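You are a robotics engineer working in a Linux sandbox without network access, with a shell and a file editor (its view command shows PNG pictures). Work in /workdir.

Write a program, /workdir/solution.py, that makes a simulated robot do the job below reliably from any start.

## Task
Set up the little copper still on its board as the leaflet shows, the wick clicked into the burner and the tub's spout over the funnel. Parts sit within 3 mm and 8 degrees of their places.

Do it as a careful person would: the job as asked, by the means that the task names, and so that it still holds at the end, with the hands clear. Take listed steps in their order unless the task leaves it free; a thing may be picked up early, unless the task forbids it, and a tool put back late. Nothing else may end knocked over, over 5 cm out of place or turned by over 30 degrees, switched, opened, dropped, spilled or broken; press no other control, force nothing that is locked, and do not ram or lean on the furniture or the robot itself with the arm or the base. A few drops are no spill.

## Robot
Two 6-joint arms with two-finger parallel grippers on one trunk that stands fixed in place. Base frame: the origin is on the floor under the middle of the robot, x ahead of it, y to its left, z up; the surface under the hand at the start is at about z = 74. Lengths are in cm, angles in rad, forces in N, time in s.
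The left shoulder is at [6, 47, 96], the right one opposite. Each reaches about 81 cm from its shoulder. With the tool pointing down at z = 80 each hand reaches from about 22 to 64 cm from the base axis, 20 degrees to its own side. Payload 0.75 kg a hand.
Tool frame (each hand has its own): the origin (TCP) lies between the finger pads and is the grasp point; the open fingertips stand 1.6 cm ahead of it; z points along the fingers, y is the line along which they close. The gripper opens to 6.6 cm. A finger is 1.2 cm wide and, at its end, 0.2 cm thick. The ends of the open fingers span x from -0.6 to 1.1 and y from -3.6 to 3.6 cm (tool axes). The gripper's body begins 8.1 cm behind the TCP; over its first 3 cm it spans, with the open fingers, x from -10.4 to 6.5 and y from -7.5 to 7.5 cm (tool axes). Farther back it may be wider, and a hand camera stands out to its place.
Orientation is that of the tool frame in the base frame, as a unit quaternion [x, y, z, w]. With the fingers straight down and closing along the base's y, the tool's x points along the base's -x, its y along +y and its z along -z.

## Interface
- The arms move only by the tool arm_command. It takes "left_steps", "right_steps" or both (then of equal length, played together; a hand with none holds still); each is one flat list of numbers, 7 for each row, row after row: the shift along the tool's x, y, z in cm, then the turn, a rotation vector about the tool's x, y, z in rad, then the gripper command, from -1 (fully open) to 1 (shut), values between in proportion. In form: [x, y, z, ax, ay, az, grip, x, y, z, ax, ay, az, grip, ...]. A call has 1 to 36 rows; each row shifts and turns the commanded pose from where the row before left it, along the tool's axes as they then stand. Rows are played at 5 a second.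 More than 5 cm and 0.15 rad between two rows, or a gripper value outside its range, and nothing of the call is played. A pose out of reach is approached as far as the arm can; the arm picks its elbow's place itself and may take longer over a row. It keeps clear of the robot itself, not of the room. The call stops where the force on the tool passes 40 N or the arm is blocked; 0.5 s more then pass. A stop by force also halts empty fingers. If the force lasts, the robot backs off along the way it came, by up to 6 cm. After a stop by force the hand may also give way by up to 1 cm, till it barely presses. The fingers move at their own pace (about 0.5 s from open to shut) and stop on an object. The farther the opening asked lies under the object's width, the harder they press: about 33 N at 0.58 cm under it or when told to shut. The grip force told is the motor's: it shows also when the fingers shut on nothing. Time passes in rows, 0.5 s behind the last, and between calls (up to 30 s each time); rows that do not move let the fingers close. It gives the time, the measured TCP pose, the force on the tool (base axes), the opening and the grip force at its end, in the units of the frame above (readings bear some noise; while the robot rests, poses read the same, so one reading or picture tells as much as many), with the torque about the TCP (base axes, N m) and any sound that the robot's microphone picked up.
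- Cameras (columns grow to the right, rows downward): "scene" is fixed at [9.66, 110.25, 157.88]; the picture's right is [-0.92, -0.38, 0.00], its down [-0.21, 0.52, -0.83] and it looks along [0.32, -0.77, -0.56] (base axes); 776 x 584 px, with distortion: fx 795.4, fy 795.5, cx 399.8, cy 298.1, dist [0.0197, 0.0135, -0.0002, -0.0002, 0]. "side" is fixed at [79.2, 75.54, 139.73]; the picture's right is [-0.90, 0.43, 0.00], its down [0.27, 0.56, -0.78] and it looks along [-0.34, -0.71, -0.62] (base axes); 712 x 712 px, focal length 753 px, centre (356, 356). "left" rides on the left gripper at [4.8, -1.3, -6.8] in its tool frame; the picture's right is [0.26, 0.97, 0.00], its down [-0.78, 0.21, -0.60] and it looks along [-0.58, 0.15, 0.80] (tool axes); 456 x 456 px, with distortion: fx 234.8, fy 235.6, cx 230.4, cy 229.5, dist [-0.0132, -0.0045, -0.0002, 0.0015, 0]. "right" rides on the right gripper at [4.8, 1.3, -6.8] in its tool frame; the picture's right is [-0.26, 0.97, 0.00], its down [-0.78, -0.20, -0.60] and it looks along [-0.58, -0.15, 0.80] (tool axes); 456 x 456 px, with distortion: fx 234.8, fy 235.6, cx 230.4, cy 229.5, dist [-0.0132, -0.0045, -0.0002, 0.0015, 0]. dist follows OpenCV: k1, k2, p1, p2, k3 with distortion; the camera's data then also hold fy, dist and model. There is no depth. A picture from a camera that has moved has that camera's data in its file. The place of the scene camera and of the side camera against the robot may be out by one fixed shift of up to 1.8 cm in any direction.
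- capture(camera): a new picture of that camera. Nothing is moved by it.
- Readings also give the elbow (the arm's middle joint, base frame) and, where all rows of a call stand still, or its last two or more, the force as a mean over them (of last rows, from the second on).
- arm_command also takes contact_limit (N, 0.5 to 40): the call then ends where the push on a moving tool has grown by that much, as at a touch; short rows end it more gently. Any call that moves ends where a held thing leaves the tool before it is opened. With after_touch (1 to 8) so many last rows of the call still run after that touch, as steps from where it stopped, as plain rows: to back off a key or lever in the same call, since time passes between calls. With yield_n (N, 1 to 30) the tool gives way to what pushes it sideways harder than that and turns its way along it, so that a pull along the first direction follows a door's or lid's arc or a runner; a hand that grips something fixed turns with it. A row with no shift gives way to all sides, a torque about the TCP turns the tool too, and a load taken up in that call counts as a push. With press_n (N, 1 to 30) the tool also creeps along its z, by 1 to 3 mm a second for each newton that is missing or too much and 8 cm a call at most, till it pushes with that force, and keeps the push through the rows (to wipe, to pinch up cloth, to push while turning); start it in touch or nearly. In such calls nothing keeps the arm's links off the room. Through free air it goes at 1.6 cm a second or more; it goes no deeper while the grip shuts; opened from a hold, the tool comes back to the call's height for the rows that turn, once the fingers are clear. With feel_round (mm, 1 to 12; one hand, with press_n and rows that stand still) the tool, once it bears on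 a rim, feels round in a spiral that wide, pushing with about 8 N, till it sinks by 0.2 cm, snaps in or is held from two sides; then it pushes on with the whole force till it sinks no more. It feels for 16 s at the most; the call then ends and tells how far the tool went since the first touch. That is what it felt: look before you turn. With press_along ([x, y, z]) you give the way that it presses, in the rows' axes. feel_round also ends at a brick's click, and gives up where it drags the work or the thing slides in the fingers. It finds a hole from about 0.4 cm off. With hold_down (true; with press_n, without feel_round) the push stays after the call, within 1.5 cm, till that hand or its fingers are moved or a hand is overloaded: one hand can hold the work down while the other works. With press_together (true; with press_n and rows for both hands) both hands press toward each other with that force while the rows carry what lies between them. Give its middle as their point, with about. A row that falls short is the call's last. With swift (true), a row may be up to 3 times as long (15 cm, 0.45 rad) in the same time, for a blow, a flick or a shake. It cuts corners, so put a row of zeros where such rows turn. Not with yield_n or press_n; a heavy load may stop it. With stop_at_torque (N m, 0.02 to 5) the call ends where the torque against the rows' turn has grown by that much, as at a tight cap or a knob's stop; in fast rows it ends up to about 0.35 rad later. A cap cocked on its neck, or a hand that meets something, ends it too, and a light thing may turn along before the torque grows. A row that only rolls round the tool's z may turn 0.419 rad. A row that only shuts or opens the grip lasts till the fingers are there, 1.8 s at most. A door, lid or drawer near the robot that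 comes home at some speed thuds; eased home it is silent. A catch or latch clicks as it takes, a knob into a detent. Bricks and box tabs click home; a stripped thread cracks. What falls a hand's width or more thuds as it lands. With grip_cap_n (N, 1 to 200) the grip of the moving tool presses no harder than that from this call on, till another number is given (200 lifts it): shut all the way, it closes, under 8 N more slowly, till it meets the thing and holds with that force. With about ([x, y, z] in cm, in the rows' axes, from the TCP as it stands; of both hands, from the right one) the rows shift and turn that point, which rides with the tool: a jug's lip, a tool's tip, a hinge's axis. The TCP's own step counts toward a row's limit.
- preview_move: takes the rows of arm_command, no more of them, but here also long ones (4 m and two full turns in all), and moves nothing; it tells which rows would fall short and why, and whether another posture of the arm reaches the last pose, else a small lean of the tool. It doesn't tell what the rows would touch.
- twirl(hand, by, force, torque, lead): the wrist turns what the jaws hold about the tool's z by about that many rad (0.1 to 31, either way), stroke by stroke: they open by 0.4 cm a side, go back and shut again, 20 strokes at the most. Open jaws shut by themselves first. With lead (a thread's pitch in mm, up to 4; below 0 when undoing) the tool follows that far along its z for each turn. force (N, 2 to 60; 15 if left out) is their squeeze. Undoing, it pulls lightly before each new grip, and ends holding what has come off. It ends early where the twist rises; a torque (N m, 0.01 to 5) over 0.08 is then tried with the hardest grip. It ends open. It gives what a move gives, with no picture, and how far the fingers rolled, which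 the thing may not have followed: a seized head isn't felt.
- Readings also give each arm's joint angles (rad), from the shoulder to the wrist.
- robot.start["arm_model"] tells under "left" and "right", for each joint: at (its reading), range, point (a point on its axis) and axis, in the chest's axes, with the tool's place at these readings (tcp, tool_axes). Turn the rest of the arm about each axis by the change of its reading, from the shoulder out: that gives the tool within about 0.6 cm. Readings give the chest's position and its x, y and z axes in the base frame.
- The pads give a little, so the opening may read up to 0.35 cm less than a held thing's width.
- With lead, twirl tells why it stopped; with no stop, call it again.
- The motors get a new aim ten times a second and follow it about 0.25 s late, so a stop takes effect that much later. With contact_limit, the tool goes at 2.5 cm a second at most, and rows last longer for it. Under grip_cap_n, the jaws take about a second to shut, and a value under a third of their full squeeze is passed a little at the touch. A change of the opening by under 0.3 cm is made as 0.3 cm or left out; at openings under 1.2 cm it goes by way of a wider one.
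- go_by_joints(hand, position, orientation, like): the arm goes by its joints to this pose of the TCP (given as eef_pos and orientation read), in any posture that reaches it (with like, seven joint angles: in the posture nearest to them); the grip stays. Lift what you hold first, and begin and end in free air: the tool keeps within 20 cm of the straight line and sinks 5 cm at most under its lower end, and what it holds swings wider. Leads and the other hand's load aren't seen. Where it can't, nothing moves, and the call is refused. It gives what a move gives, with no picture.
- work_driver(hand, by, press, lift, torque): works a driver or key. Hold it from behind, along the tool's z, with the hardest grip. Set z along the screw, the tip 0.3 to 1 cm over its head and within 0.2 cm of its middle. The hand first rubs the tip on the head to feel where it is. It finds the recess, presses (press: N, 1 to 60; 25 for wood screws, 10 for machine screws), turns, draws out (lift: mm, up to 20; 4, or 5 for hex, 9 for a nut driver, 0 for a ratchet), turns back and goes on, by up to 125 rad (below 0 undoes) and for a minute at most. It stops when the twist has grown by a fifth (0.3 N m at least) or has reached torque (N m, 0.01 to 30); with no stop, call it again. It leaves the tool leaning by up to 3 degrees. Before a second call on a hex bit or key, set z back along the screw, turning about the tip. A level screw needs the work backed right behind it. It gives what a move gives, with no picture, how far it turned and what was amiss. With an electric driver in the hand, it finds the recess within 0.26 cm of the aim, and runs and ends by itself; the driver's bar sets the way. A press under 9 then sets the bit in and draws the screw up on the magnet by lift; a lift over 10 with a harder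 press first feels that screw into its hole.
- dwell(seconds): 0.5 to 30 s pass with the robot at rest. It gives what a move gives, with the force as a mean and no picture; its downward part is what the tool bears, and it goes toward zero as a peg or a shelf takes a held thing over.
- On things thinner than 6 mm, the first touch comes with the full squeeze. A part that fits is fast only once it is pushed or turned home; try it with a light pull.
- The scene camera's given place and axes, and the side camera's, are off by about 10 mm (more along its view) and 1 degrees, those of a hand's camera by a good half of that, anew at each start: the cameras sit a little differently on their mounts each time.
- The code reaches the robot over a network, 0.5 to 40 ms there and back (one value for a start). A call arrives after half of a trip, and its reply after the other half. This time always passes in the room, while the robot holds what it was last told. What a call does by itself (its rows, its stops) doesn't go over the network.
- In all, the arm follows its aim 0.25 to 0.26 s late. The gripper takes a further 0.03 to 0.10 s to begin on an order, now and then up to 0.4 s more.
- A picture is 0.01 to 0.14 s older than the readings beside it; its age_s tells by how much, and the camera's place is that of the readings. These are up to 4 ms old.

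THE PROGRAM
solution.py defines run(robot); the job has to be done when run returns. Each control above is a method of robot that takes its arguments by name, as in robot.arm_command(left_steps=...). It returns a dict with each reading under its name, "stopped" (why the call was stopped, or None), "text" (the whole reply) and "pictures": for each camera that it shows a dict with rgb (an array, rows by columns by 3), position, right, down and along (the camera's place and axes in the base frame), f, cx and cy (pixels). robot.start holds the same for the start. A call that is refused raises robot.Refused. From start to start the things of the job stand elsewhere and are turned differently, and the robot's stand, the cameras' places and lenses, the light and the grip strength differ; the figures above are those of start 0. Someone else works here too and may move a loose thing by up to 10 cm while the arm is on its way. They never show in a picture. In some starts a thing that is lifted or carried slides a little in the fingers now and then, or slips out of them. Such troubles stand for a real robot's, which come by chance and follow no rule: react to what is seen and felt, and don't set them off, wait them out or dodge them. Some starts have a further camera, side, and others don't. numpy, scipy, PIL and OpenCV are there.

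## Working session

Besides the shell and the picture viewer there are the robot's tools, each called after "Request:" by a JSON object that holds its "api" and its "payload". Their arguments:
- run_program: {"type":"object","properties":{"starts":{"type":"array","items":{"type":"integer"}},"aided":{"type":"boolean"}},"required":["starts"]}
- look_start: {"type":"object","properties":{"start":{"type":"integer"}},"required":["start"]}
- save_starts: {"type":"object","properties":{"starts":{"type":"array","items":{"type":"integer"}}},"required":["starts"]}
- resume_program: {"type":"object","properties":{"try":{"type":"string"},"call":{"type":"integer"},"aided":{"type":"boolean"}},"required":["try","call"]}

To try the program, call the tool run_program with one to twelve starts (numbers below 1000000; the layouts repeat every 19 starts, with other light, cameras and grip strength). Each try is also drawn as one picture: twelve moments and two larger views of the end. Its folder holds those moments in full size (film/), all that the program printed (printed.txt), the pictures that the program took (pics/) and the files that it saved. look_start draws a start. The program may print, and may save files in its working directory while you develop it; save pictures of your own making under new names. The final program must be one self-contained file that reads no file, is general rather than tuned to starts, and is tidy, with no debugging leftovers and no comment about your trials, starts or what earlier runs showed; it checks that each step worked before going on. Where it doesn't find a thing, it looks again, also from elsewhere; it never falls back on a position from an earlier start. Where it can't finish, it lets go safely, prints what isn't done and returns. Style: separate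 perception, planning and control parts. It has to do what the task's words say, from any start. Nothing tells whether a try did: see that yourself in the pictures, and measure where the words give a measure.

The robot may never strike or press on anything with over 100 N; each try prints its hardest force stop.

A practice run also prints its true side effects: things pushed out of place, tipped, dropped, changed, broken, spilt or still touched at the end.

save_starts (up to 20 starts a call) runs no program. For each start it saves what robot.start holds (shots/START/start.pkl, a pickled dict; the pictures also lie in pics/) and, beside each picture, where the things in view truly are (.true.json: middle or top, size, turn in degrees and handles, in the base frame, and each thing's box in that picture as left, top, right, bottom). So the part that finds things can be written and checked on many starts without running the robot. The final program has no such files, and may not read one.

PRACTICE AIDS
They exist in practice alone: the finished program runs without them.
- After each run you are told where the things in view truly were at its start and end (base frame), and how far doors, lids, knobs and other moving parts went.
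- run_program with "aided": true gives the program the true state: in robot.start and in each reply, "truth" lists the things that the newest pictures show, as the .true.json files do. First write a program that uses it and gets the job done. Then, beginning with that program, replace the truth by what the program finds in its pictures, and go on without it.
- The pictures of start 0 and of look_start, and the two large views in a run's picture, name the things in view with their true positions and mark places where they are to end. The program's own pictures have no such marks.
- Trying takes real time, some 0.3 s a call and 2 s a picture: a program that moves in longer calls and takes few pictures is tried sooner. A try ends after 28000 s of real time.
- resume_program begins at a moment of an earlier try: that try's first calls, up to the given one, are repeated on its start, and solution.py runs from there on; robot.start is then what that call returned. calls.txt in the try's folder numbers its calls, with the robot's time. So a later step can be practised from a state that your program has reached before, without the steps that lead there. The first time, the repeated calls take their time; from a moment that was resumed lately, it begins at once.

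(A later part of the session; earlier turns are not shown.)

```bash
cd /workdir && ls && wc -l src/*.py && cat dev/build.sh && ls runs | tail -20
```

```text
__pycache__
dev
pics
runs
shots
solution.py
src
start0
v
   144 src/a_geometry.py
   177 src/b_shapes.py
   262 src/c_parts.py
   167 src/d_picture.py
   154 src/e_belief.py
   163 src/f_tracker.py
   292 src/g_finder.py
   138 src/h_space.py
   480 src/i_plans.py
   136 src/j_arm.py
   179 src/k_rig.py
   233 src/l_skills.py
   131 src/m_job.py
  2656 total
# bash dev/build.sh : the self-contained solution.py ; bash dev/build.sh dev : the logging stub
cd /workdir
if [ "$1" = dev ]; then cat > solution.py <<'F'
exec(open('/workdir/dev/harness.py').read())
@guarded
def run(robot):
    job=Job(robot); job.MOST_TROUBLES=8
    job.run()
F
else python - <<'F'
import glob
parts=[open(f).read().strip('\n') for f in sorted(glob.glob('/workdir/src/*.py'))]
open('/workdir/solution.py','w').write('\n\n\n'.join(parts)+'\n')
F
fi
051_start324
051_start331
051_start335
052_start312
052_start316
052_start317
052_start320
052_start323
052_start324
052_start331
052_start335
053_start300
054_start112
054_start127
054_start301
054_start307
054_start310
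054_start324
054_start331
054_start335
```

```bash
cd /workdir && cat src/l_skills.py
```

```text
# =====================================================================================
# Control: taking a part, setting it down and pressing the wick home
# =====================================================================================


class Handler:
    SETTLED = (0.07, 0.07, 0.02, 0.004, 0.004, 0.03)
    ON_TABLE = (0.3, 0.3, 0.02, 0.004, 0.004, 0.05)
    HIGH = 0.25
    # The soft arms drift a little toward the robot's middle as they go down.
    DRIFT = {"left": (0, -0.03, 0), "right": (0, 0.03, 0)}
    # Offsets to try after a miss: along the hand camera's sight, which it judges worst, and across it.
    RETRIES = [(0, 0), (0.15, 0), (-0.15, 0), (0, 0.1), (0, -0.1), (0.3, 0), (-0.3, 0)]

    def __init__(self, rig):
        self.rig, self.belief, self.holds = rig, rig.belief, {}

    def inch(self, side, step, tip=(0, 0, 0), tolerance=0.045):
        with self.rig.moving(side) as arm:
            arm.inch(step, tip, tolerance)

    def slide(self, side, shift):
        with self.rig.moving(side) as arm:
            arm.slide(shift)

    def draw_back(self, side, way=UP):
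        self.rig.glide(side, shifted(self.belief.pose(side), HOVER * way), 0.12)

    def set_opening(self, side, opening, force=200.0):
        with self.rig.moving(side) as arm:
            arm.set_opening(opening, force)
        self.belief.loosen((side, "slack"), Belief.SLACK)

    def confirm(self, sides, name, must_show=True):
        """Looks whether a thing, and what it rests on, are where they are believed to be."""
        scores = self.rig.look(sides, [name, self.belief.root(name)])
        shown = [scores[link] for link in self.belief.chain(name) if link in scores]
        if max(shown, default=not must_show) < SURE:
            self.rig.doubted.add(self.belief.root(name))
        if self.belief.root(name) in self.rig.doubted or scores.get(name, 1) < 0.5:
            raise Trouble(f"the {name} is not where it was believed to be")

    def approach(self, column):
        """Brings the open fingers to about a centimetre over their hold, looking all the way."""
        rig, belief, side, site = self.rig, self.belief, column.side, column.site
        rig.travel(side, column.postures(belief), site.hold.approach_opening)
        for height in ((site.rise + HOVER) / 2, HOVER):
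            self.confirm([side], site.name, must_show=False)
            if np.linalg.norm(belief.pose(site.name)[:3, 3] - site.place[:3, 3]) > 1.5:
                raise Trouble(f"the {site.name} has moved")
            rig.glide(side, site.before(column.tool_now(belief), height))
        self.confirm([side], site.name)
        for attempt in range(3):
            step = difference(site.before(column.tool_now(belief), 1.2 - 0.2 * attempt), belief.pose(side))
            if attempt == 0 or np.linalg.norm(step[:2]) > 0.1:
                self.inch(side, step * np.repeat([1, attempt == 0], 3), tolerance=0.08)
                self.confirm([side], site.name)

    def pick(self, column):
        rig, belief, side, name, hold = self.rig, self.belief, column.side, column.site.name, column.site.hold
        if not upright(belief.pose(name)):
            jolt(belief, name, 0.2)
        self.approach(column)
        for _ in range(3):
            gap = (belief.pose(side) - column.tool_now(belief))[:3, 3] @ column.site.way
            if gap > 0.08:
                self.slide(side, -gap * column.site.way)
                rig.look([side], [name])
        self.set_opening(side, 0, hold.force)
        if not -hold.play < rig.arms[side].width - hold.width < 0.3:
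            self.set_opening(side, hold.approach_opening)
            rig.doubted.add(name)
            raise Trouble(f"the fingers did not close on the {name} as they should")
        self.holds[side] = hold
        belief.hand_over(name, side)
        jolt(belief, name, 0.1)
        self.draw_back(side)
        self.check_hold(name, [side], 0.1)
        rig.rise(side, column.site.rise - HOVER)

    def press_wick(self):
        """Pushes on the wick's collar with the fingertips; tells whether it clicked."""
        column = plan_press(self.belief)
        self.approach(column)
        self.set_opening(column.side, WICK_ASTRIDE.width)
        with self.rig.moving(column.side) as arm:
            clicked = arm.press_until_click()
        self.belief.loosen((column.side, "slack"), Belief.SLACK)
        for name in self.belief.chain("wick"):
            jolt(self.belief, name, 0.05)
        return clicked

    def check_hold(self, name, sides, size):
        """Measures how a part lies in the hand, where it may have slid by about size."""
        belief, side = self.belief, self.belief.parent[name]
        hold, width = self.holds[side], self.rig.arms[side].width
        for size in (size, 0.25) if width > hold.width - hold.play - 0.15 else ():
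            jolt(belief, name, size)
            scores = self.rig.look(sides, [name])
            pads = apply(inverse(belief.value[name]), grid([0.19], (-width / 2 - 0.08, width / 2 + 0.08), [1.3]))
            seen = scores.get(name, 0) >= SURE and (name != "tub" or scores.get("spout", 1) > 0.6)
            if seen and distance_to(SHAPES[name], pads).max() < 0.4:
                return
        raise Trouble(f"the {name} has slipped")

    def recover(self, side):
        """Lifts a hand clear after a trouble; a part that it no longer holds properly is given up."""
        rig, name = self.rig, self.rig.held(side)
        if name:
            try:
                self.check_hold(name, [side], 0.25)
            except Trouble:
                self.give_up(name)
        if not rig.held(side) and rig.arms[side].grip == 1:
            self.set_opening(side, rig.arms[side].width + 1.2)
        rig.rise(side)

    def give_up(self, name):
        """Lowers a part that may still be in the fingers onto a free place by touch, and counts it as lost."""
        rig, belief, side = self.rig, self.belief, self.belief.parent[name]
        hold = self.holds[side]
        if rig.arms[side].width > (hold.wall / 3 or min(hold.radius - 0.3, hold.width - hold.play)):
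            with suppress(Trouble):
                column = plan_drop(belief, name, hold, plan_refuge(belief, name, hold, blind=True))
                rig.travel(side, column.postures(belief))
                rig.glide(side, shifted(column.tool, 3 * UP))
            gap = apply(belief.pose(name), part_points(name))[:, 2].min() - TABLE
            with suppress(Trouble), rig.moving(side) as arm:
                arm.slide(-(gap + 0.3) * UP, contact_limit=8)
        belief.add_thing(name, belief.pose(name), np.ones(6))
        rig.doubted.add(name)

    def place(self, name, seat):
        rig, belief, side = self.rig, self.belief, self.belief.parent[name]
        column = plan_watched_drop(belief, name, self.holds[side], seat)
        rig.travel(side, column.postures(belief))
        sides = [side]
        if seat.base:
            if rig.take_view(other_side(side), **watch_wishes(belief, column, seat)):
                sides.insert(0, other_side(side))
            self.confirm(sides, seat.base)
        self.check_hold(name, sides, 0.1)
        pull = pull_to_plan(belief, name) if seat is SEATS[name] else np.zeros(3)
        for bias in (pull, *np.array(self.RETRIES) @ (column.sight, np.cross(UP, column.sight))):
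            if self.insert(name, seat, sides, bias - self.DRIFT[side]):
                return self.release(name, seat, sides, column.site)
        raise Trouble(f"the {name} does not go into its place")

    def lacking(self, name, seat, goal):
        """The shift that would bring a held part to an offset from its seat."""
        return seat_error(self.belief, name, seat)[:3] + goal

    def steer(self, name, seat, sides, goal, turn=False):
        """Brings a held part to an offset from its seat, through free air, and looks."""
        belief, side = self.belief, self.belief.parent[name]
        step = seat_error(belief, name, seat) + np.r_[goal, 0, 0, 0]
        step[3:] *= turn and np.linalg.norm(step[3:]) > (0.008 if name == "pipe" else 0.015)
        tool = nudged(belief.pose(name), step) @ inverse(belief.value[name])
        if goal[2] > seat.depth + 2:
            self.rig.glide(side, tool)
        else:
            move = difference(tool, belief.pose(side)) * np.repeat([1, step[3:].any()], 3)
            self.inch(side, move, belief.value[name][:3, 3], 0.1 if turn else 0.045)
        jolt(belief, name, 0.02)
        self.rig.look(sides, [name])

    def lower(self, name, seat, sides, goal, caught=False):
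        """Lowers a held part toward an offset from its seat, where it may touch, and looks.

        A part that has caught on a rim is led a little past the middle, to make up for the joints' friction.
        """
        belief, side = self.belief, self.belief.parent[name]
        shift = self.lacking(name, seat, goal)
        if caught:
            shift = np.r_[shift[:2] + min(np.linalg.norm(shift[:2]), 0.08) * unit(shift[:2]), 0.6 * shift[2]]
        self.slide(side, shift if caught or np.linalg.norm(shift[:2]) > 0.12 else shift * UP)
        jolt(belief, name, 0.06)
        belief.loosen((side, "slack"), 0.5 * Belief.SLACK)
        for support in belief.chain(seat.base):
            jolt(belief, support, 0.02)
        self.rig.look(sides, [name])

    def insert(self, name, seat, sides, bias):
        """Lines a part up over its seat and lowers it; tells whether it went in."""
        self.steer(name, seat, sides, bias + (seat.depth + HOVER) * UP, turn=True)
        self.steer(name, seat, sides, bias + (seat.depth + 1.3) * UP, turn=True)
        for tolerance in (0.055, 0.06, 0.065, 0.07, 0.08):
            gap = -self.lacking(name, seat, 0)[2] - seat.depth
            self.steer(name, seat, sides, bias + (seat.depth + (min(gap, 0.8) if gap > 0.45 else 0.8)) * UP)
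            if np.linalg.norm(self.lacking(name, seat, bias)[:2]) < (tolerance if seat.base else 0.3):
                break
        if seat.base is None:
            return self.touch_down(name, seat, sides)
        end = seat.early or -0.15
        for height in [*np.arange(seat.depth - 0.5, end + 0.4, -1.5), end]:
            for attempt in range(3):
                self.lower(name, seat, sides, bias + height * UP, caught=attempt > 0)
                if -self.lacking(name, seat, 0)[2] < max(height, 0) + (0.8 if end < height < seat.depth - 1 else self.HIGH):
                    break
            else:
                return False
        return True

    def touch_down(self, name, seat, sides):
        """Lowers a part onto the table until it sinks no more."""
        self.lower(name, seat, sides, -0.15 * UP)
        for _ in range(5):
            height = -self.lacking(name, seat, 0)[2]
            self.lower(name, seat, sides, (height - 0.35) * UP)
            if height + self.lacking(name, seat, 0)[2] < 0.12:
                return height < 0.8
        return False

    def release(self, name, seat, sides, site):
        belief, side = self.belief, self.belief.parent[name]
        belief.hand_over(name, seat.base)
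        self.set_opening(side, self.holds[side].release_opening)
        belief.shake(name, (0.1, 0.1, 0.1 + seat.early / 2, 0.025, 0.025, 0.025))
        self.rig.look(sides, [name])
        self.draw_back(side, site.way)
        jolt(belief, name, 0.05)
        self.confirm(sides, name)
        self.rig.rise(side, site.rise - HOVER)
        self.settle(name, seat)

    def settle(self, name, seat):
        """Checks that a part sits on its seat, and tells the belief that it rests there."""
        belief, error = self.belief, seat_error(self.belief, name, seat) * (0, 0, not seat.early, 1, 1, 0)
        if not (sits_on(belief, name, seat) if seat.base else np.linalg.norm(error * (1, 1, 1, 3, 3, 3)) < 0.8):
            belief.hand_over(name, None)
            raise Trouble(f"the {name} does not sit in its place")
        belief.add_thing(name, nudged(belief.pose(name), error), self.SETTLED if seat.base else self.ON_TABLE, seat.base)
```

```bash
cd /workdir && cat src/m_job.py
```

```text
# =====================================================================================
# The job
# =====================================================================================

SEARCH_ORDER = [(name,) for name in ("board", "holder", "leaflet", "boiler", "tub", "trivet", "pillar", "coil", "helmet",
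                                     "burner", "flask")] + [ALIKE, ("wick",)]


class Job:
    MOST_STEPS, MOST_TROUBLES = 80, 16

    def __init__(self, robot):
        self.rig = Rig(robot)
        self.belief, self.handler = self.rig.belief, Handler(self.rig)
        self.todo, self.stocked, self.silent_presses = list(SEATS), False, 0

    def take_stock(self):
        """Finds everything from above; the wick is so small that it gets a closer look afterwards."""
        self.belief.add_thing("holder", pose())
        self.belief.add_thing("pipe", IN_HOLDER["pipe"], (0.08, 0.08, 0.05, 0.015, 0.01, 0.01), "holder")
        pictures = self.rig.survey(self.rig.new_survey())
        for side in SIDES:
            if calibrate(self.belief, [picture for picture in pictures if picture.side == side]) < 0.8:
                raise Trouble(f"the {side} camera does not show its fingers clearly")
        for names in SEARCH_ORDER:
            self.rig.doubted.update(self.rig.search(pictures, names))
        self.rig.doubted.add("wick")
        self.belief.table_edges = find_table(self.belief, pictures)
        self.stocked = True

    def review(self):
        """Takes a closer look at the part last done, and at the next one's base, if they look wrong."""
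        done = [name for name in SEATS if name not in self.todo and name != "wick"]
        for name in done:
            if name in self.rig.doubted and name in (done[-1], SEATS[self.todo[0]].base):
                if self.rig.still_there(name) and sits_on(self.belief, name, SEATS[name]):
                    self.rig.doubted.discard(name)
                else:
                    self.belief.hand_over(name, None)
                    self.rig.doubted.add(name)
                    self.todo.insert(0, name)

    def step(self):
        """Does the next thing that is due, whatever has happened before."""
        rig, belief, handler = self.rig, self.belief, self.handler
        for side in SIDES:
            handler.recover(side)
        lost = rig.find_lost(("board", "holder", "leaflet"))
        self.review()
        lost += rig.find_lost(self.todo)
        name = self.todo[0]
        for side in SIDES:
            if rig.held(side):
                return handler.place(name, SEATS[name]) if lost and rig.held(side) == name else self.put_down(side)
        if sits_on(belief, name, SEATS[name]):
            handler.settle(name, SEATS[name])
            if name == "wick":
                self.click_wick()
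            self.todo.remove(name)
        else:
            try:
                move = plan_move(belief, self.todo)
            except Trouble:
                rig.doubted.add(name)
                raise
            failed = belief.failed_grips.get(move.name, ())
            belief.failed_grips[move.name] = (*failed, move.column.tool)
            handler.pick(move.column)
            handler.place(move.name, move.seat)
            belief.failed_grips[move.name] = failed

    def put_down(self, side):
        """Sets a held part down on a free place; failing that, it is lowered by touch."""
        name = self.rig.held(side)
        try:
            self.handler.place(name, plan_refuge(self.belief, name, self.handler.holds[side]))
        except Trouble:
            if self.rig.held(side):
                self.handler.give_up(name)
            raise

    def click_wick(self):
        if not self.handler.press_wick():
            self.silent_presses += 1
            if self.silent_presses < 3:
                raise Trouble("the wick has not clicked")
            print("Not sure: the wick was pressed hard, but no click was heard")

    def inspect(self):
        """Looks the finished still over from both ends."""
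        watched, scores = ["boiler", "helmet", "flask", "funnel", "tub", "pipe", "thermometer"], {}
        for target in ("thermometer", "funnel"):
            for side in islice(self.rig.vantages(target, 26), 1):
                for name, score in self.rig.look([side], watched).items():
                    scores[name] = max(score, scores.get(name, 0))
        for name in watched + ["spout"]:
            if scores.get(name, 1) < 0.5 or (name in SEATS and not sits_on(self.belief, name, SEATS[name])):
                print(f"Not sure: the {name} does not seem to be in its place any more")

    def clear_hands(self):
        """Sets down what the hands still hold, and takes them away."""
        for side in SIDES:
            with suppress(Trouble):
                if self.rig.held(side):
                    self.put_down(side)
            with suppress(Trouble):
                self.handler.recover(side)
        for side in SIDES * 2:
            with suppress(Trouble):
                self.rig.park(side)

    def run(self):
        troubles = 0
        for _ in range(self.MOST_STEPS):
            if not self.todo or troubles > self.MOST_TROUBLES:
                break
            try:
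                self.step() if self.stocked else self.take_stock()
            except Trouble as trouble:
                troubles += 1
                print("Trying again:", trouble)
        with suppress(Trouble):
            if not self.todo:
                self.inspect()
        self.clear_hands()
        print("Not done: " + ", ".join(self.todo) if self.todo else "The still is set up.")


def run(robot):
    Job(robot).run()
```

```bash
cd /workdir && cat src/i_plans.py
```

```text
# =====================================================================================
# Planning: how to hold a part, where to set it down on the way, and from where to look
# =====================================================================================

HOVER = 2.5
PITCHES = np.multiply.outer([1, -1], [0.1, 10, 20, 28, 36, 44, 52, 60, 75, 90, 105, 120, 133, 145, 160]).ravel() * DEG
TURNS = np.arange(0, 360, 10) * DEG
FAIR_COST = 6.5


def seat_pose(belief, seat):
    """Where a seat is now; the tub's points along the board, and the pipe's lies between its two sockets."""
    place = belief.pose(seat.base) @ seat.place
    if seat is SEATS["tub"]:
        return pose(place[:3, 3], belief.pose("board")[:3, :3])
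    if seat is SEATS["pipe"]:
        short, long = apply(belief.pose("helmet"), (0, 0, 2.51)), apply(belief.pose("coil"), (0, 0, 7.21))
        return pose((short + long) / 2, rot_z(heading(long - short)))
    return place


def misplacement(name, goal, place):
    """The shift and the turn that would bring a part to a goal; a round part may be turned anyhow about its axis."""
    if name in KEYED:
        return difference(goal, place)
    return np.r_[goal[:3, 3] - place[:3, 3], rot_log(rot_onto(goal[:3, 2], place[:3, 2]))]


def seat_error(belief, name, seat):
    return misplacement(name, seat_pose(belief, seat), belief.pose(name))


def sits_on(belief, name, seat):
    error = seat_error(belief, name, seat)
    return (np.linalg.norm(error[:2]) < 0.35 and -0.35 - seat.early < error[2] < 0.35
            and np.linalg.norm(error[3:5]) < 6 * DEG and abs(error[5]) < 4 * DEG)


def likely_poses(belief, name):
    """Where a lost thing may well be: in the holder, where it was last seen, or on its seat if it was lost there."""
    poses = [belief.pose("holder") @ IN_HOLDER[name]] if name in IN_HOLDER else []
    if name in belief.shape:
        poses.append(belief.pose(name))
        if name in SEATS and np.linalg.norm(seat_error(belief, name, SEATS[name])[:2]) < 2:
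            poses.append(seat_pose(belief, SEATS[name]))
    return poses


def foreseen(belief, name):
    """The belief as it will be when this part's turn has come."""
    belief = belief.branch()
    for earlier, seat in takewhile(lambda item: item[0] != name, SEATS.items()):
        belief.add_thing(earlier, seat_pose(belief, seat))
    return belief


def pull_to_plan(belief, name):
    """A small shift from a part's seat toward its place on the board, so that the seats' play does not add up."""
    offset = (seat_pose(foreseen(belief, name), SEATS[name]) - seat_pose(belief, SEATS[name]))[:3, 3] * (1, 1, 0)
    return unit(offset) * min(0.5 * np.linalg.norm(offset), 0.05)


class Site:
    """A pose of a part, and how well hands get at it there.

    depth is how far the part sits in its base, and rise is how far over the site a hand starts its way down.
    """

    def __init__(self, belief, name, place, depth=0.0, hold=None):
        self.name, self.place, self.belief, self.hold = name, place, belief.branch(), hold or HOLDS[name]
        self.belief.add_thing(name, place)
        self.opening = self.hold.release_opening if depth else self.hold.approach_opening
        self.way = place[:3, 2] if self.hold.wall else UP
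        self.rise = max(CRUISE - apply(place, part_points(name))[:, 2].min(), depth + HOVER + 1) + HOVER * (1 - self.way[2])

    def before(self, tools, distance):
        """Tool poses on the way to these: a hand comes from above, but gets at a wall along the part's axis."""
        return shifted(tools, min(distance, HOVER) * self.way + max(distance - HOVER, 0) * UP)

    def rate(self, side, tools, eased=False):
        """What each tool pose costs, and its joints; eased limits are for a part that is in the hand already."""
        space = Space(self.belief, side, skip=[self.name])
        levels = [space.linkage.solve(self.before(tools, distance)) for distance in (0, self.rise / 2, self.rise)]
        room = space.linkage.room(np.array(levels)).min(0)
        fair = ((space.linkage.room(np.array(levels), eased).min(0) > 0.03) & (np.abs(levels[0] - levels[2]).max(1) < 1.3)
                & (tools[:, 2, 2] < -0.3) & (np.abs(tools[:, 2, 1]) < 0.55 + 0.15 * eased))
        spare, least = np.where(fair, 1.0, -1.0), -0.1 * eased
        checks = [(space, joints) for joints in levels]
        if not upright(self.place) and not eased:
            checks += [(Space(self.belief, side), space.linkage.solve(self.before(tools, gap))) for gap in (1.2, 2.5, 4.5)]
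        for space, joints in checks:
            free = spare > least
            if free.any():
                spare[free] = np.minimum(spare[free], space.clearance(joints[free], self.opening))
        lean = np.arctan2(-tools[:, 2, 0], -tools[:, 2, 2])
        stretch = np.maximum(1.15 - np.minimum(levels[0][:, 2], levels[2][:, 2]), 0)
        cost = (6 * np.maximum(0.45 - spare, 0) + 12 * np.maximum(0.28 - room, 0) + (1 + 3 * (self.name in KEYED)) * stretch
                + 8 * np.abs(tools[:, 2, 1]) + 0.15 * (levels[0][:, 3] ** 2 + levels[0][:, 5] ** 2)
                + ((lean - self.hold.lean) / 0.6) ** 2)
        return np.where(spare > least, cost, np.inf), levels[0]

    @cached_property
    def grips(self):
        """Tool poses by pitch, wall and bearing; then their costs and their joints, for each hand.

        A grip moves a little toward the fingertips where these would touch the table.
        """
        tools = self.place @ part_grips(self.hold)
        tips = apply(tools, grid((-0.31, 0.69), (-self.opening / 2, self.opening / 2), [1.6]))[..., 2].min(-1)
        tools[..., 2, 3] += np.clip(TABLE + 0.22 - tips, 0, 0.15 if self.name == "wick" else 0.45)
        costs, joints = zip(*[self.rate(side, tools.reshape(-1, 4, 4)) for side in SIDES])
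        costs = np.reshape(costs, (2, *tools.shape[:3])) + grip_costs(self.name, self.hold)
        for failed in self.belief.failed_grips.get(self.name, ()):
            costs += 0.8 * (np.linalg.norm((tools - failed)[..., :3, :] * (1, 1, 1, 0.1), axis=(-1, -2)) < 0.6)
        return tools, costs, np.reshape(joints, (*costs.shape, 6))

    @property
    def least_cost(self):
        return self.grips[1].min()

    @property
    def best_side(self):
        return SIDES[self.grips[1].reshape(2, -1).min(1).argmin()]


@dataclass
class Column:
    """A hand's way down to a tool pose at which it holds a part at a site."""
    side: str
    tool: np.ndarray
    site: Site

    def postures(self, belief):
        """From the top to the bottom."""
        tools = [self.site.before(self.tool, share * self.site.rise) for share in (1, 0.5, 0)]
        return belief.linkage(self.side).solve(np.array(tools))

    @property
    def sight(self):
        """The level direction in which the hand's camera looks at the part."""
        return unit((self.tool[:3, 2] - self.tool[:3, 0]) * (1, 1, 0))

    def tool_now(self, belief):
        """The tool pose for the same hold on the part as it is now believed to be."""
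        name, planned = self.site.name, self.site.place
        return nudged(planned, misplacement(name, belief.pose(name), planned)) @ inverse(planned) @ self.tool


def seat_site(belief, name, seat, hold=None):
    return Site(belief, name, shifted(seat_pose(belief, seat), seat.early * UP), seat.depth, hold)


@cache
def part_grips(hold):
    """Tool poses in a part's frame: by pitch, by skew or by the wall that is taken, and by bearing."""
    pitch, wall, skew, bearing = grid(PITCHES, (-1, 1) if hold.wall else (0,), hold.skews, TURNS).T
    axes = rot_z(bearing) @ rot_about(0, skew) @ tool_axes(0, pitch)
    height = hold.tip + hold.reach * np.abs(np.cos(pitch)) + 0.5 * np.abs(np.sin(pitch))
    contact = (hold.x, 0, 0) + np.outer(height, UP) + hold.radius * wall[:, None] * axes[..., 1]
    return pose(contact - axes @ (0.19, 0, 1.6 - hold.reach), axes).reshape(len(PITCHES), -1, len(TURNS), 4, 4)


@cache
def grip_costs(name, hold):
    """A skewed grip costs a little; one in which the hand does not keep clear of the part itself is ruled out."""
    grips = part_grips(hold)
    points, signs, pads = hand_points("left")
    points = apply(grips.reshape(-1, 4, 4), points + np.outer(signs, (0, hold.width / 2 + 0.3, 0)))
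    near = np.linalg.norm(points, axis=-1) < 13
    gaps = np.full(near.shape, np.inf)
    gaps[near] = distance_to(SHAPES[name], points[near])
    skew = np.arcsin(np.clip(grips[..., 2, 1], -1, 1))
    return np.where((gaps > pads).all(1).reshape(skew.shape), np.abs(np.sin(2 * skew)) + 0.5 * np.abs(skew), np.inf)


def best_transfer(start, goal):
    """The cost and the column of the cheapest grip that suits both sites; a round part may turn on the way."""
    (tools, first, joints), (_, second, later) = start.grips, goal.grips
    costs = first[..., None] + second[..., None, :] + 0.4 * effort(joints[..., None, :], later[..., None, :, :])
    if start.name in KEYED:
        costs = np.where(np.eye(len(TURNS), dtype=bool), costs, np.inf)
    side, *grip, _ = np.unravel_index(costs.argmin(), costs.shape)
    return costs.min(), Column(SIDES[side], tools[tuple(grip)], start)


def plan_press(belief):
    """The column down which the fingertips come onto the wick's collar, astride of its thin top."""
    site = Site(belief, "wick", belief.pose("wick"), hold=WICK_ASTRIDE)
    tools, costs, _ = site.grips
    if np.isinf(costs.min()):
        raise Trouble("no hand can press the wick")
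    side, *grip = np.unravel_index(costs.argmin(), costs.shape)
    return Column(SIDES[side], tools[tuple(grip)], site)


def drop_columns(belief, name, hold, seat):
    """The columns down which a held part can go onto a seat as it lies in the hand now, and their costs; best first."""
    side, site = belief.parent[name], seat_site(belief, name, seat, hold)
    if seat.base is None:
        site = Site(belief, name, shifted(site.place, 0.25 * UP), hold=hold)
    turns = TURNS[:1] if name in KEYED else TURNS
    tools = site.place @ pose(rotation=rot_z(turns)) @ inverse(belief.value[name])
    costs, joints = site.rate(side, tools, eased=True)
    costs += 0.4 * effort(joints, belief.joints[side])
    if np.isinf(costs.min()):
        raise Trouble(f"the {name} cannot be set down there as it is held")
    order = np.argsort(costs)[:np.isfinite(costs).sum()]
    return [(costs[index], Column(side, tools[index], site)) for index in order[spaced(rot_z(turns[order])[:, 0], 0.4)]]


def plan_drop(belief, name, hold, seat):
    return drop_columns(belief, name, hold, seat)[0][1]


def watch_wishes(belief, column, seat):
    """What the other hand's camera is asked to see while a part goes down a column."""
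    return dict(target=seat_pose(belief, seat)[:3, 3] + seat.depth * UP, subjects=[column.site.name, seat.base],
                busy=column.postures(belief), across=column.sight)


def plan_watched_drop(belief, name, hold, seat):
    """The column to a seat that suits both the hand that holds the part and the camera that watches it."""
    least, chosen = np.inf, None
    for cost, column in drop_columns(belief, name, hold, seat)[:5 if seat.base else 1]:
        if cost + 2.5 < least:
            view = plan_view(belief, other_side(column.side), **watch_wishes(belief, column, seat))[0] if seat.base else 0
            if cost + min(view, 9) < least:
                least, chosen = cost + min(view, 9), column
    return chosen


def free_spots(beliefs, name, sides):
    """Bare places on the table, those first that lie handy for these arms."""
    taken = np.vstack([apply(belief.pose(other), part_points(other))[:, :2] for belief in beliefs
                       for other in belief.things() if other != name and belief.root(other) not in SIDES])
    spots = grid(np.arange(28.0, 66, 2), np.arange(-46.0, 56, 2))
    radius = np.percentile(np.linalg.norm(part_points(name)[:, :2], axis=1), 90)
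    gap = cKDTree(taken).query(spots)[0] - radius
    cost = 0.7 * np.maximum(7 - gap, 0) + 0.02 * np.linalg.norm(spots - beliefs[0].pose(name)[:2, 3], axis=1)
    for side in sides:
        reach = np.linalg.norm(spots - Linkage.nominal(side).base[:2, 3], axis=1)
        cost += np.maximum(np.abs(reach - 42) - 7, 0) / 4 + np.maximum(reach - 68, 0) / 2
    usable = (gap > 1) & (beliefs[0].inland(spots) > radius + 2.5)
    return thinned(spots[usable][np.argsort(cost[usable])], 5)


def with_room(beliefs, name, seats):
    """Those of the seats at which a part keeps clear of the other things and of the table's edge."""
    def has_room(belief, seat):
        points = apply(seat_pose(belief, seat), part_points(name))
        obstacles = Space(belief, "left", skip=[name, seat.base]).obstacles
        return belief.inland(points).min() > 1.5 and spare_room(points[None], np.ones(len(points)), obstacles)[0] > 0

    return [seat for seat in seats if all(has_room(belief, seat) for belief in beliefs)]


def table_seats(beliefs, name, spots, attitude):
    """Seats on the table for a part that is tilted like this, turned every way about the upright."""
    turns = TURNS[:1] if upright(attitude) and name not in KEYED else TURNS[::4]
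    rest = on_table(name, attitude[None, :3, :3])[0]
    return with_room(beliefs, name, [Seat(None, pose((*spot, 0), rot_z(turn)) @ rest) for spot in spots for turn in turns])


def standing_seats(beliefs, name, spots):
    """Seats on which a part can wait upright."""
    if name == "pipe":
        return with_room(beliefs, name, PIPE_ASKEW)
    post = [THERMOMETER_POST] * (name == "thermometer" and not sits_on(beliefs[0], name, THERMOMETER_POST))
    return [] if name == "wick" else post + table_seats(beliefs, name, spots, pose())


def lying_seats(beliefs, name, spots):
    """Seats on which a part lies on its side; the top-heavy ones lie aslant, unless they come from upside down."""
    rise = 0.5 if name in ("funnel", "thermometer") and beliefs[0].pose(name)[2, 2] > -0.3 else 0.2
    return table_seats(beliefs, name, spots, min(resting_poses(name), key=lambda rest: abs(rest[2, 2] - rise)))


def plan_refuge(belief, name, hold, blind=False):
    """A free place for a held part: standing, lying, or just as it hangs in the hand, which is all that works blind."""
    where = [belief], name, free_spots([belief], name, [belief.parent[name]])[:8]
    for seat in ([] if blind else standing_seats(*where) + lying_seats(*where)) + table_seats(*where, belief.pose(name)):
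        with suppress(Trouble):
            plan_drop(belief, name, hold, seat)
            return seat
    raise Trouble(f"there is no place to set the {name} down")


@dataclass
class Move:
    """A part is taken at the foot of a column, and brought to a seat."""
    name: str
    column: Column
    seat: Seat


def present_site(belief, name):
    """Where a part is now; a small one that lies awkwardly is taken anyhow."""
    site = Site(belief, name, belief.pose(name))
    if name in ANYHOW and site.least_cost > (3 if name == "wick" else 2 * FAIR_COST) and not upright(site.place):
        return Site(belief, name, site.place, hold=ANYHOW[name])
    return site


def best_stop(start, goals, seats, then, to_beat, suits=lambda site: True):
    """The move to that one of the seats from which the part gets on to a goal most easily, if it beats a cost."""
    belief, name, move = start.belief, start.name, None
    for seat in seats if np.isfinite(start.least_cost) else ():
        later = seat_site(then, name, seat)
        second = min(best_transfer(later, goal)[0] for goal in goals)
        if 1 + second < to_beat:
            stop = seat_site(belief, name, seat, start.hold)
            first, column = best_transfer(start, stop)
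            if 1 + first < to_beat and suits(stop):
                to_beat, move = 1 + max(first, second), Move(name, column, seat)
        if to_beat < FAIR_COST - 1:
            break
    return move


def plan_stopover(belief, then, name, to_beat, suits=lambda site: True):
    """A move to a place from which the part gets to its own seat more easily, once things stand as in then.

    The less handy spots are tried only if there is no other way.
    """
    start, goal = present_site(belief, name), seat_site(then, name, SEATS[name])
    spots, move = free_spots([belief, then], name, {start.best_side, goal.best_side}), None
    for some in (spots[:8], spots[8:18])[:1 + np.isinf(to_beat)]:
        where = [belief, then], name, some
        seats = standing_seats(*where) + ([] if start.place[2, 2] > 0.9 else lying_seats(*where))
        move = move or best_stop(start, [goal], seats, then, to_beat, suits)
    return move


def first_stop(start, seats):
    """The move to the first of these seats that the part can be brought to."""
    for seat in seats if np.isfinite(start.least_cost) else ():
        cost, column = best_transfer(start, seat_site(start.belief, start.name, seat))
        if cost < 2 * FAIR_COST:
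            return Move(start.name, column, seat)
    return None


def plan_righting(belief, name):
    """A move that gets a fallen part onto its foot, if need be aslant, or lays it so that the next move can.

    Failing that, the part is only fetched to a handier place.
    """
    start = present_site(belief, name)
    where = [belief], name, free_spots([belief], name, [start.best_side])[:8]
    seats = standing_seats(*where)[:18]
    if name in ROCKS_UPRIGHT:
        seats += table_seats(*where, pose(rotation=rot_y(20 * DEG)))[:27]
    move = first_stop(start, seats)
    if move is None and seats:
        move = best_stop(start, [seat_site(belief, name, seat) for seat in seats], lying_seats(*where), belief, np.inf)
    handier = takewhile(lambda seat: np.linalg.norm((seat.place - start.place)[:2, 3]) > 4, table_seats(*where, start.place))
    return move or first_stop(start, handier)


def plan_unblocking(belief, name, others):
    """A move for one of the other parts that keeps the hands from this one."""
    def freed(belief):
        return present_site(belief, name).least_cost < 5

    for other in sorted(others, key=lambda other: np.linalg.norm(belief.pose(other) - belief.pose(name), axis=0)[3])[:3]:
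        without = belief.branch()
        without.forget(other)
        if freed(without) and not freed(belief):
            move = plan_stopover(belief, foreseen(belief, other), other, np.inf, lambda site: freed(site.belief))
            if move:
                return move
    return None


def plan_detour(belief, then, name, cost):
    """A move to a stop that beats the cost of the direct way; a fallen part that has none is righted first."""
    move = plan_stopover(belief, then, name, cost) if cost > FAIR_COST else None
    if move is None and np.isinf(cost) and not upright(belief.pose(name)):
        return plan_righting(belief, name)
    return move


def plan_clearing(belief, names):
    """A move for one of these later parts, if it has fallen over or if the growing still would wall it in."""
    for name in (name for name in names if name != "wick"):
        then, move = foreseen(belief, name), None
        later = Site(then, name, belief.pose(name))
        if not upright(later.place):
            move = plan_detour(belief, then, name, best_transfer(later, seat_site(then, name, SEATS[name]))[0])
        elif name != "pipe" and np.linalg.norm(later.place[:2, 3] - belief.pose("board")[:2, 3]) < 30:
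            if later.least_cost > 3.5 and later.least_cost > Site(belief, name, later.place).least_cost + 1.5:
                move = plan_stopover(belief, then, name, later.least_cost + 2)
        if move:
            return move
    return None


def plan_move(belief, todo):
    """The next move on the way to seating the first of these parts."""
    name, *later = todo
    move = plan_clearing(belief, later)
    if move:
        return move
    cost, column = best_transfer(Site(belief, name, belief.pose(name)), seat_site(belief, name, SEATS[name]))
    move = plan_detour(belief, belief, name, cost)
    if move is None and np.isinf(cost):
        move = plan_unblocking(belief, name, later)
        if move is None:
            raise Trouble(f"no hand can bring the {name} to its place")
    return move or Move(name, column, SEATS[name])


def plan_view(belief, side, target, subjects, busy=(), across=None, distance=20.0, slope=0.55):
    """The cost and the joints of a free, slanting view of a point, best at a right angle to across.

    busy lists the postures of the other arm that must stay free; in the last one it may hide the point.
    """
    dice, linkage, mount = np.random.default_rng(0), belief.linkage(side), belief.value[side, "camera"][:3, 3]
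    bearing, pitch, aside, stretch = dice.uniform((-np.pi, -0.1, 0.15, 0.8), (np.pi, 0.9, 0.55, 1.7), (6000, 4)).T
    axes = tool_axes(bearing, pitch)
    sights = np.einsum("nij,nj->ni", axes, unit(np.c_[-np.sin(aside), np.full(6000, -mount[1] / 9), np.cos(aside)]))
    eyes = target - distance * stretch[:, None] * sights
    joints = linkage.solve(pose(eyes - axes @ mount, axes))
    room = linkage.room(joints)
    costs = (6 * (stretch - 0.9) ** 2 + ((np.arcsin(-sights[:, 2]) - slope) / 0.3) ** 2 + 8 * np.maximum(0.3 - room, 0)
             + 0.15 * (joints[:, 3] ** 2 + joints[:, 5] ** 2) + 0.5 * effort(joints, belief.joints[side]))
    if across is not None:
        costs += 4 * np.cos(heading(sights) - heading(across)) ** 2
    costs[(room < 0.06) | (eyes[:, 2] < CRUISE + 3)] = np.inf
    space, seen = Space(belief, side, busy), belief.branch()
    if len(busy):
        seen.joints[other_side(side)] = busy[-1]
    solids = seen.solids(skip=[name for name in seen.bodies() if name in subjects or name[0] == side])
    points = target + grid(*[(-1.5, 0, 1.5)] * 2, (0, 1))
    best, chosen = np.inf, None
    for batch in np.argsort(costs)[:min(480, np.isfinite(costs).sum()) // 24 * 24].reshape(-1, 24):
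        if costs[batch[0]] > best:
            break
        for index in batch[space.clearance(joints[batch], OPEN, floor=CRUISE - 1.5) > 0.8]:
            if costs[index] < best:
                offsets = points - eyes[index]
                hidden = cast(solids, eyes[index], unit(offsets))[0] < np.linalg.norm(offsets, axis=1) - 2.5
                best, chosen = min((best, chosen), (costs[index] + 10 * hidden.mean(), index), key=lambda pair: pair[0])
    return best, None if chosen is None else joints[chosen]


class Survey:
    """Chooses views from above, each of which shows as much as it can of what has not been seen well."""

    SPOTS = grid(np.arange(26.0, 72, 2.5), np.arange(-47.0, 64, 2.5), [TABLE + 1.5])

    def __init__(self, seed=0):
        self.seen, self.dice = np.zeros(len(self.SPOTS)), np.random.default_rng(seed)

    def sight(self, belief, side):
        """How well the hand's camera sees each spot, from 0 to 1."""
        view = belief.pose((side, "camera"))
        local, rays = apply(inverse(view), self.SPOTS), self.SPOTS - view[:3, 3]
        ranges = np.linalg.norm(rays, axis=1)
        plain = (np.abs(local[:, :2]) < 0.9 * local[:, 2:]).all(1) & (ranges < 60)
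        plain[plain] = cast(belief.solids(skip=[(side, "palm")]), view[:3, 3], unit(rays[plain]))[0] > ranges[plain]
        wide = cv2.blur(plain.reshape(len(np.unique(self.SPOTS[:, 0])), -1).astype(float), (3, 3)).ravel()
        return wide ** 3 * np.minimum(40 / ranges, 1) ** 2

    def note(self, belief, side):
        self.seen += self.sight(belief, side)

    def next_view(self, belief, side):
        """The joints and the opening for the next picture, or None."""
        x, y, z, bearing, pitch = self.dice.uniform((32, 4, 100, -0.8, -0.3), (52, 56, 108, 0.8, 0.45), (150, 5)).T
        space, trial = Space(belief, side, [belief.joints[other_side(side)]]), belief.branch()
        postures = space.linkage.solve(pose(np.c_[x, -space.linkage.sign * y, z], tool_axes(bearing, pitch)))
        postures = postures[(space.linkage.room(postures) > 0.05) & (space.clearance(postures, OPEN) > 1.5)][:60]

        def worth(view):
            trial.move_arm(side, *view)
            return self.sight(trial, side) @ np.exp(-1.5 * self.seen) * (1 - 0.1 * effort(view[0], belief.joints[side]))

        return max(zip(postures, self.dice.choice([1.0, 3.5, OPEN], len(postures))), key=worth, default=None)
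```

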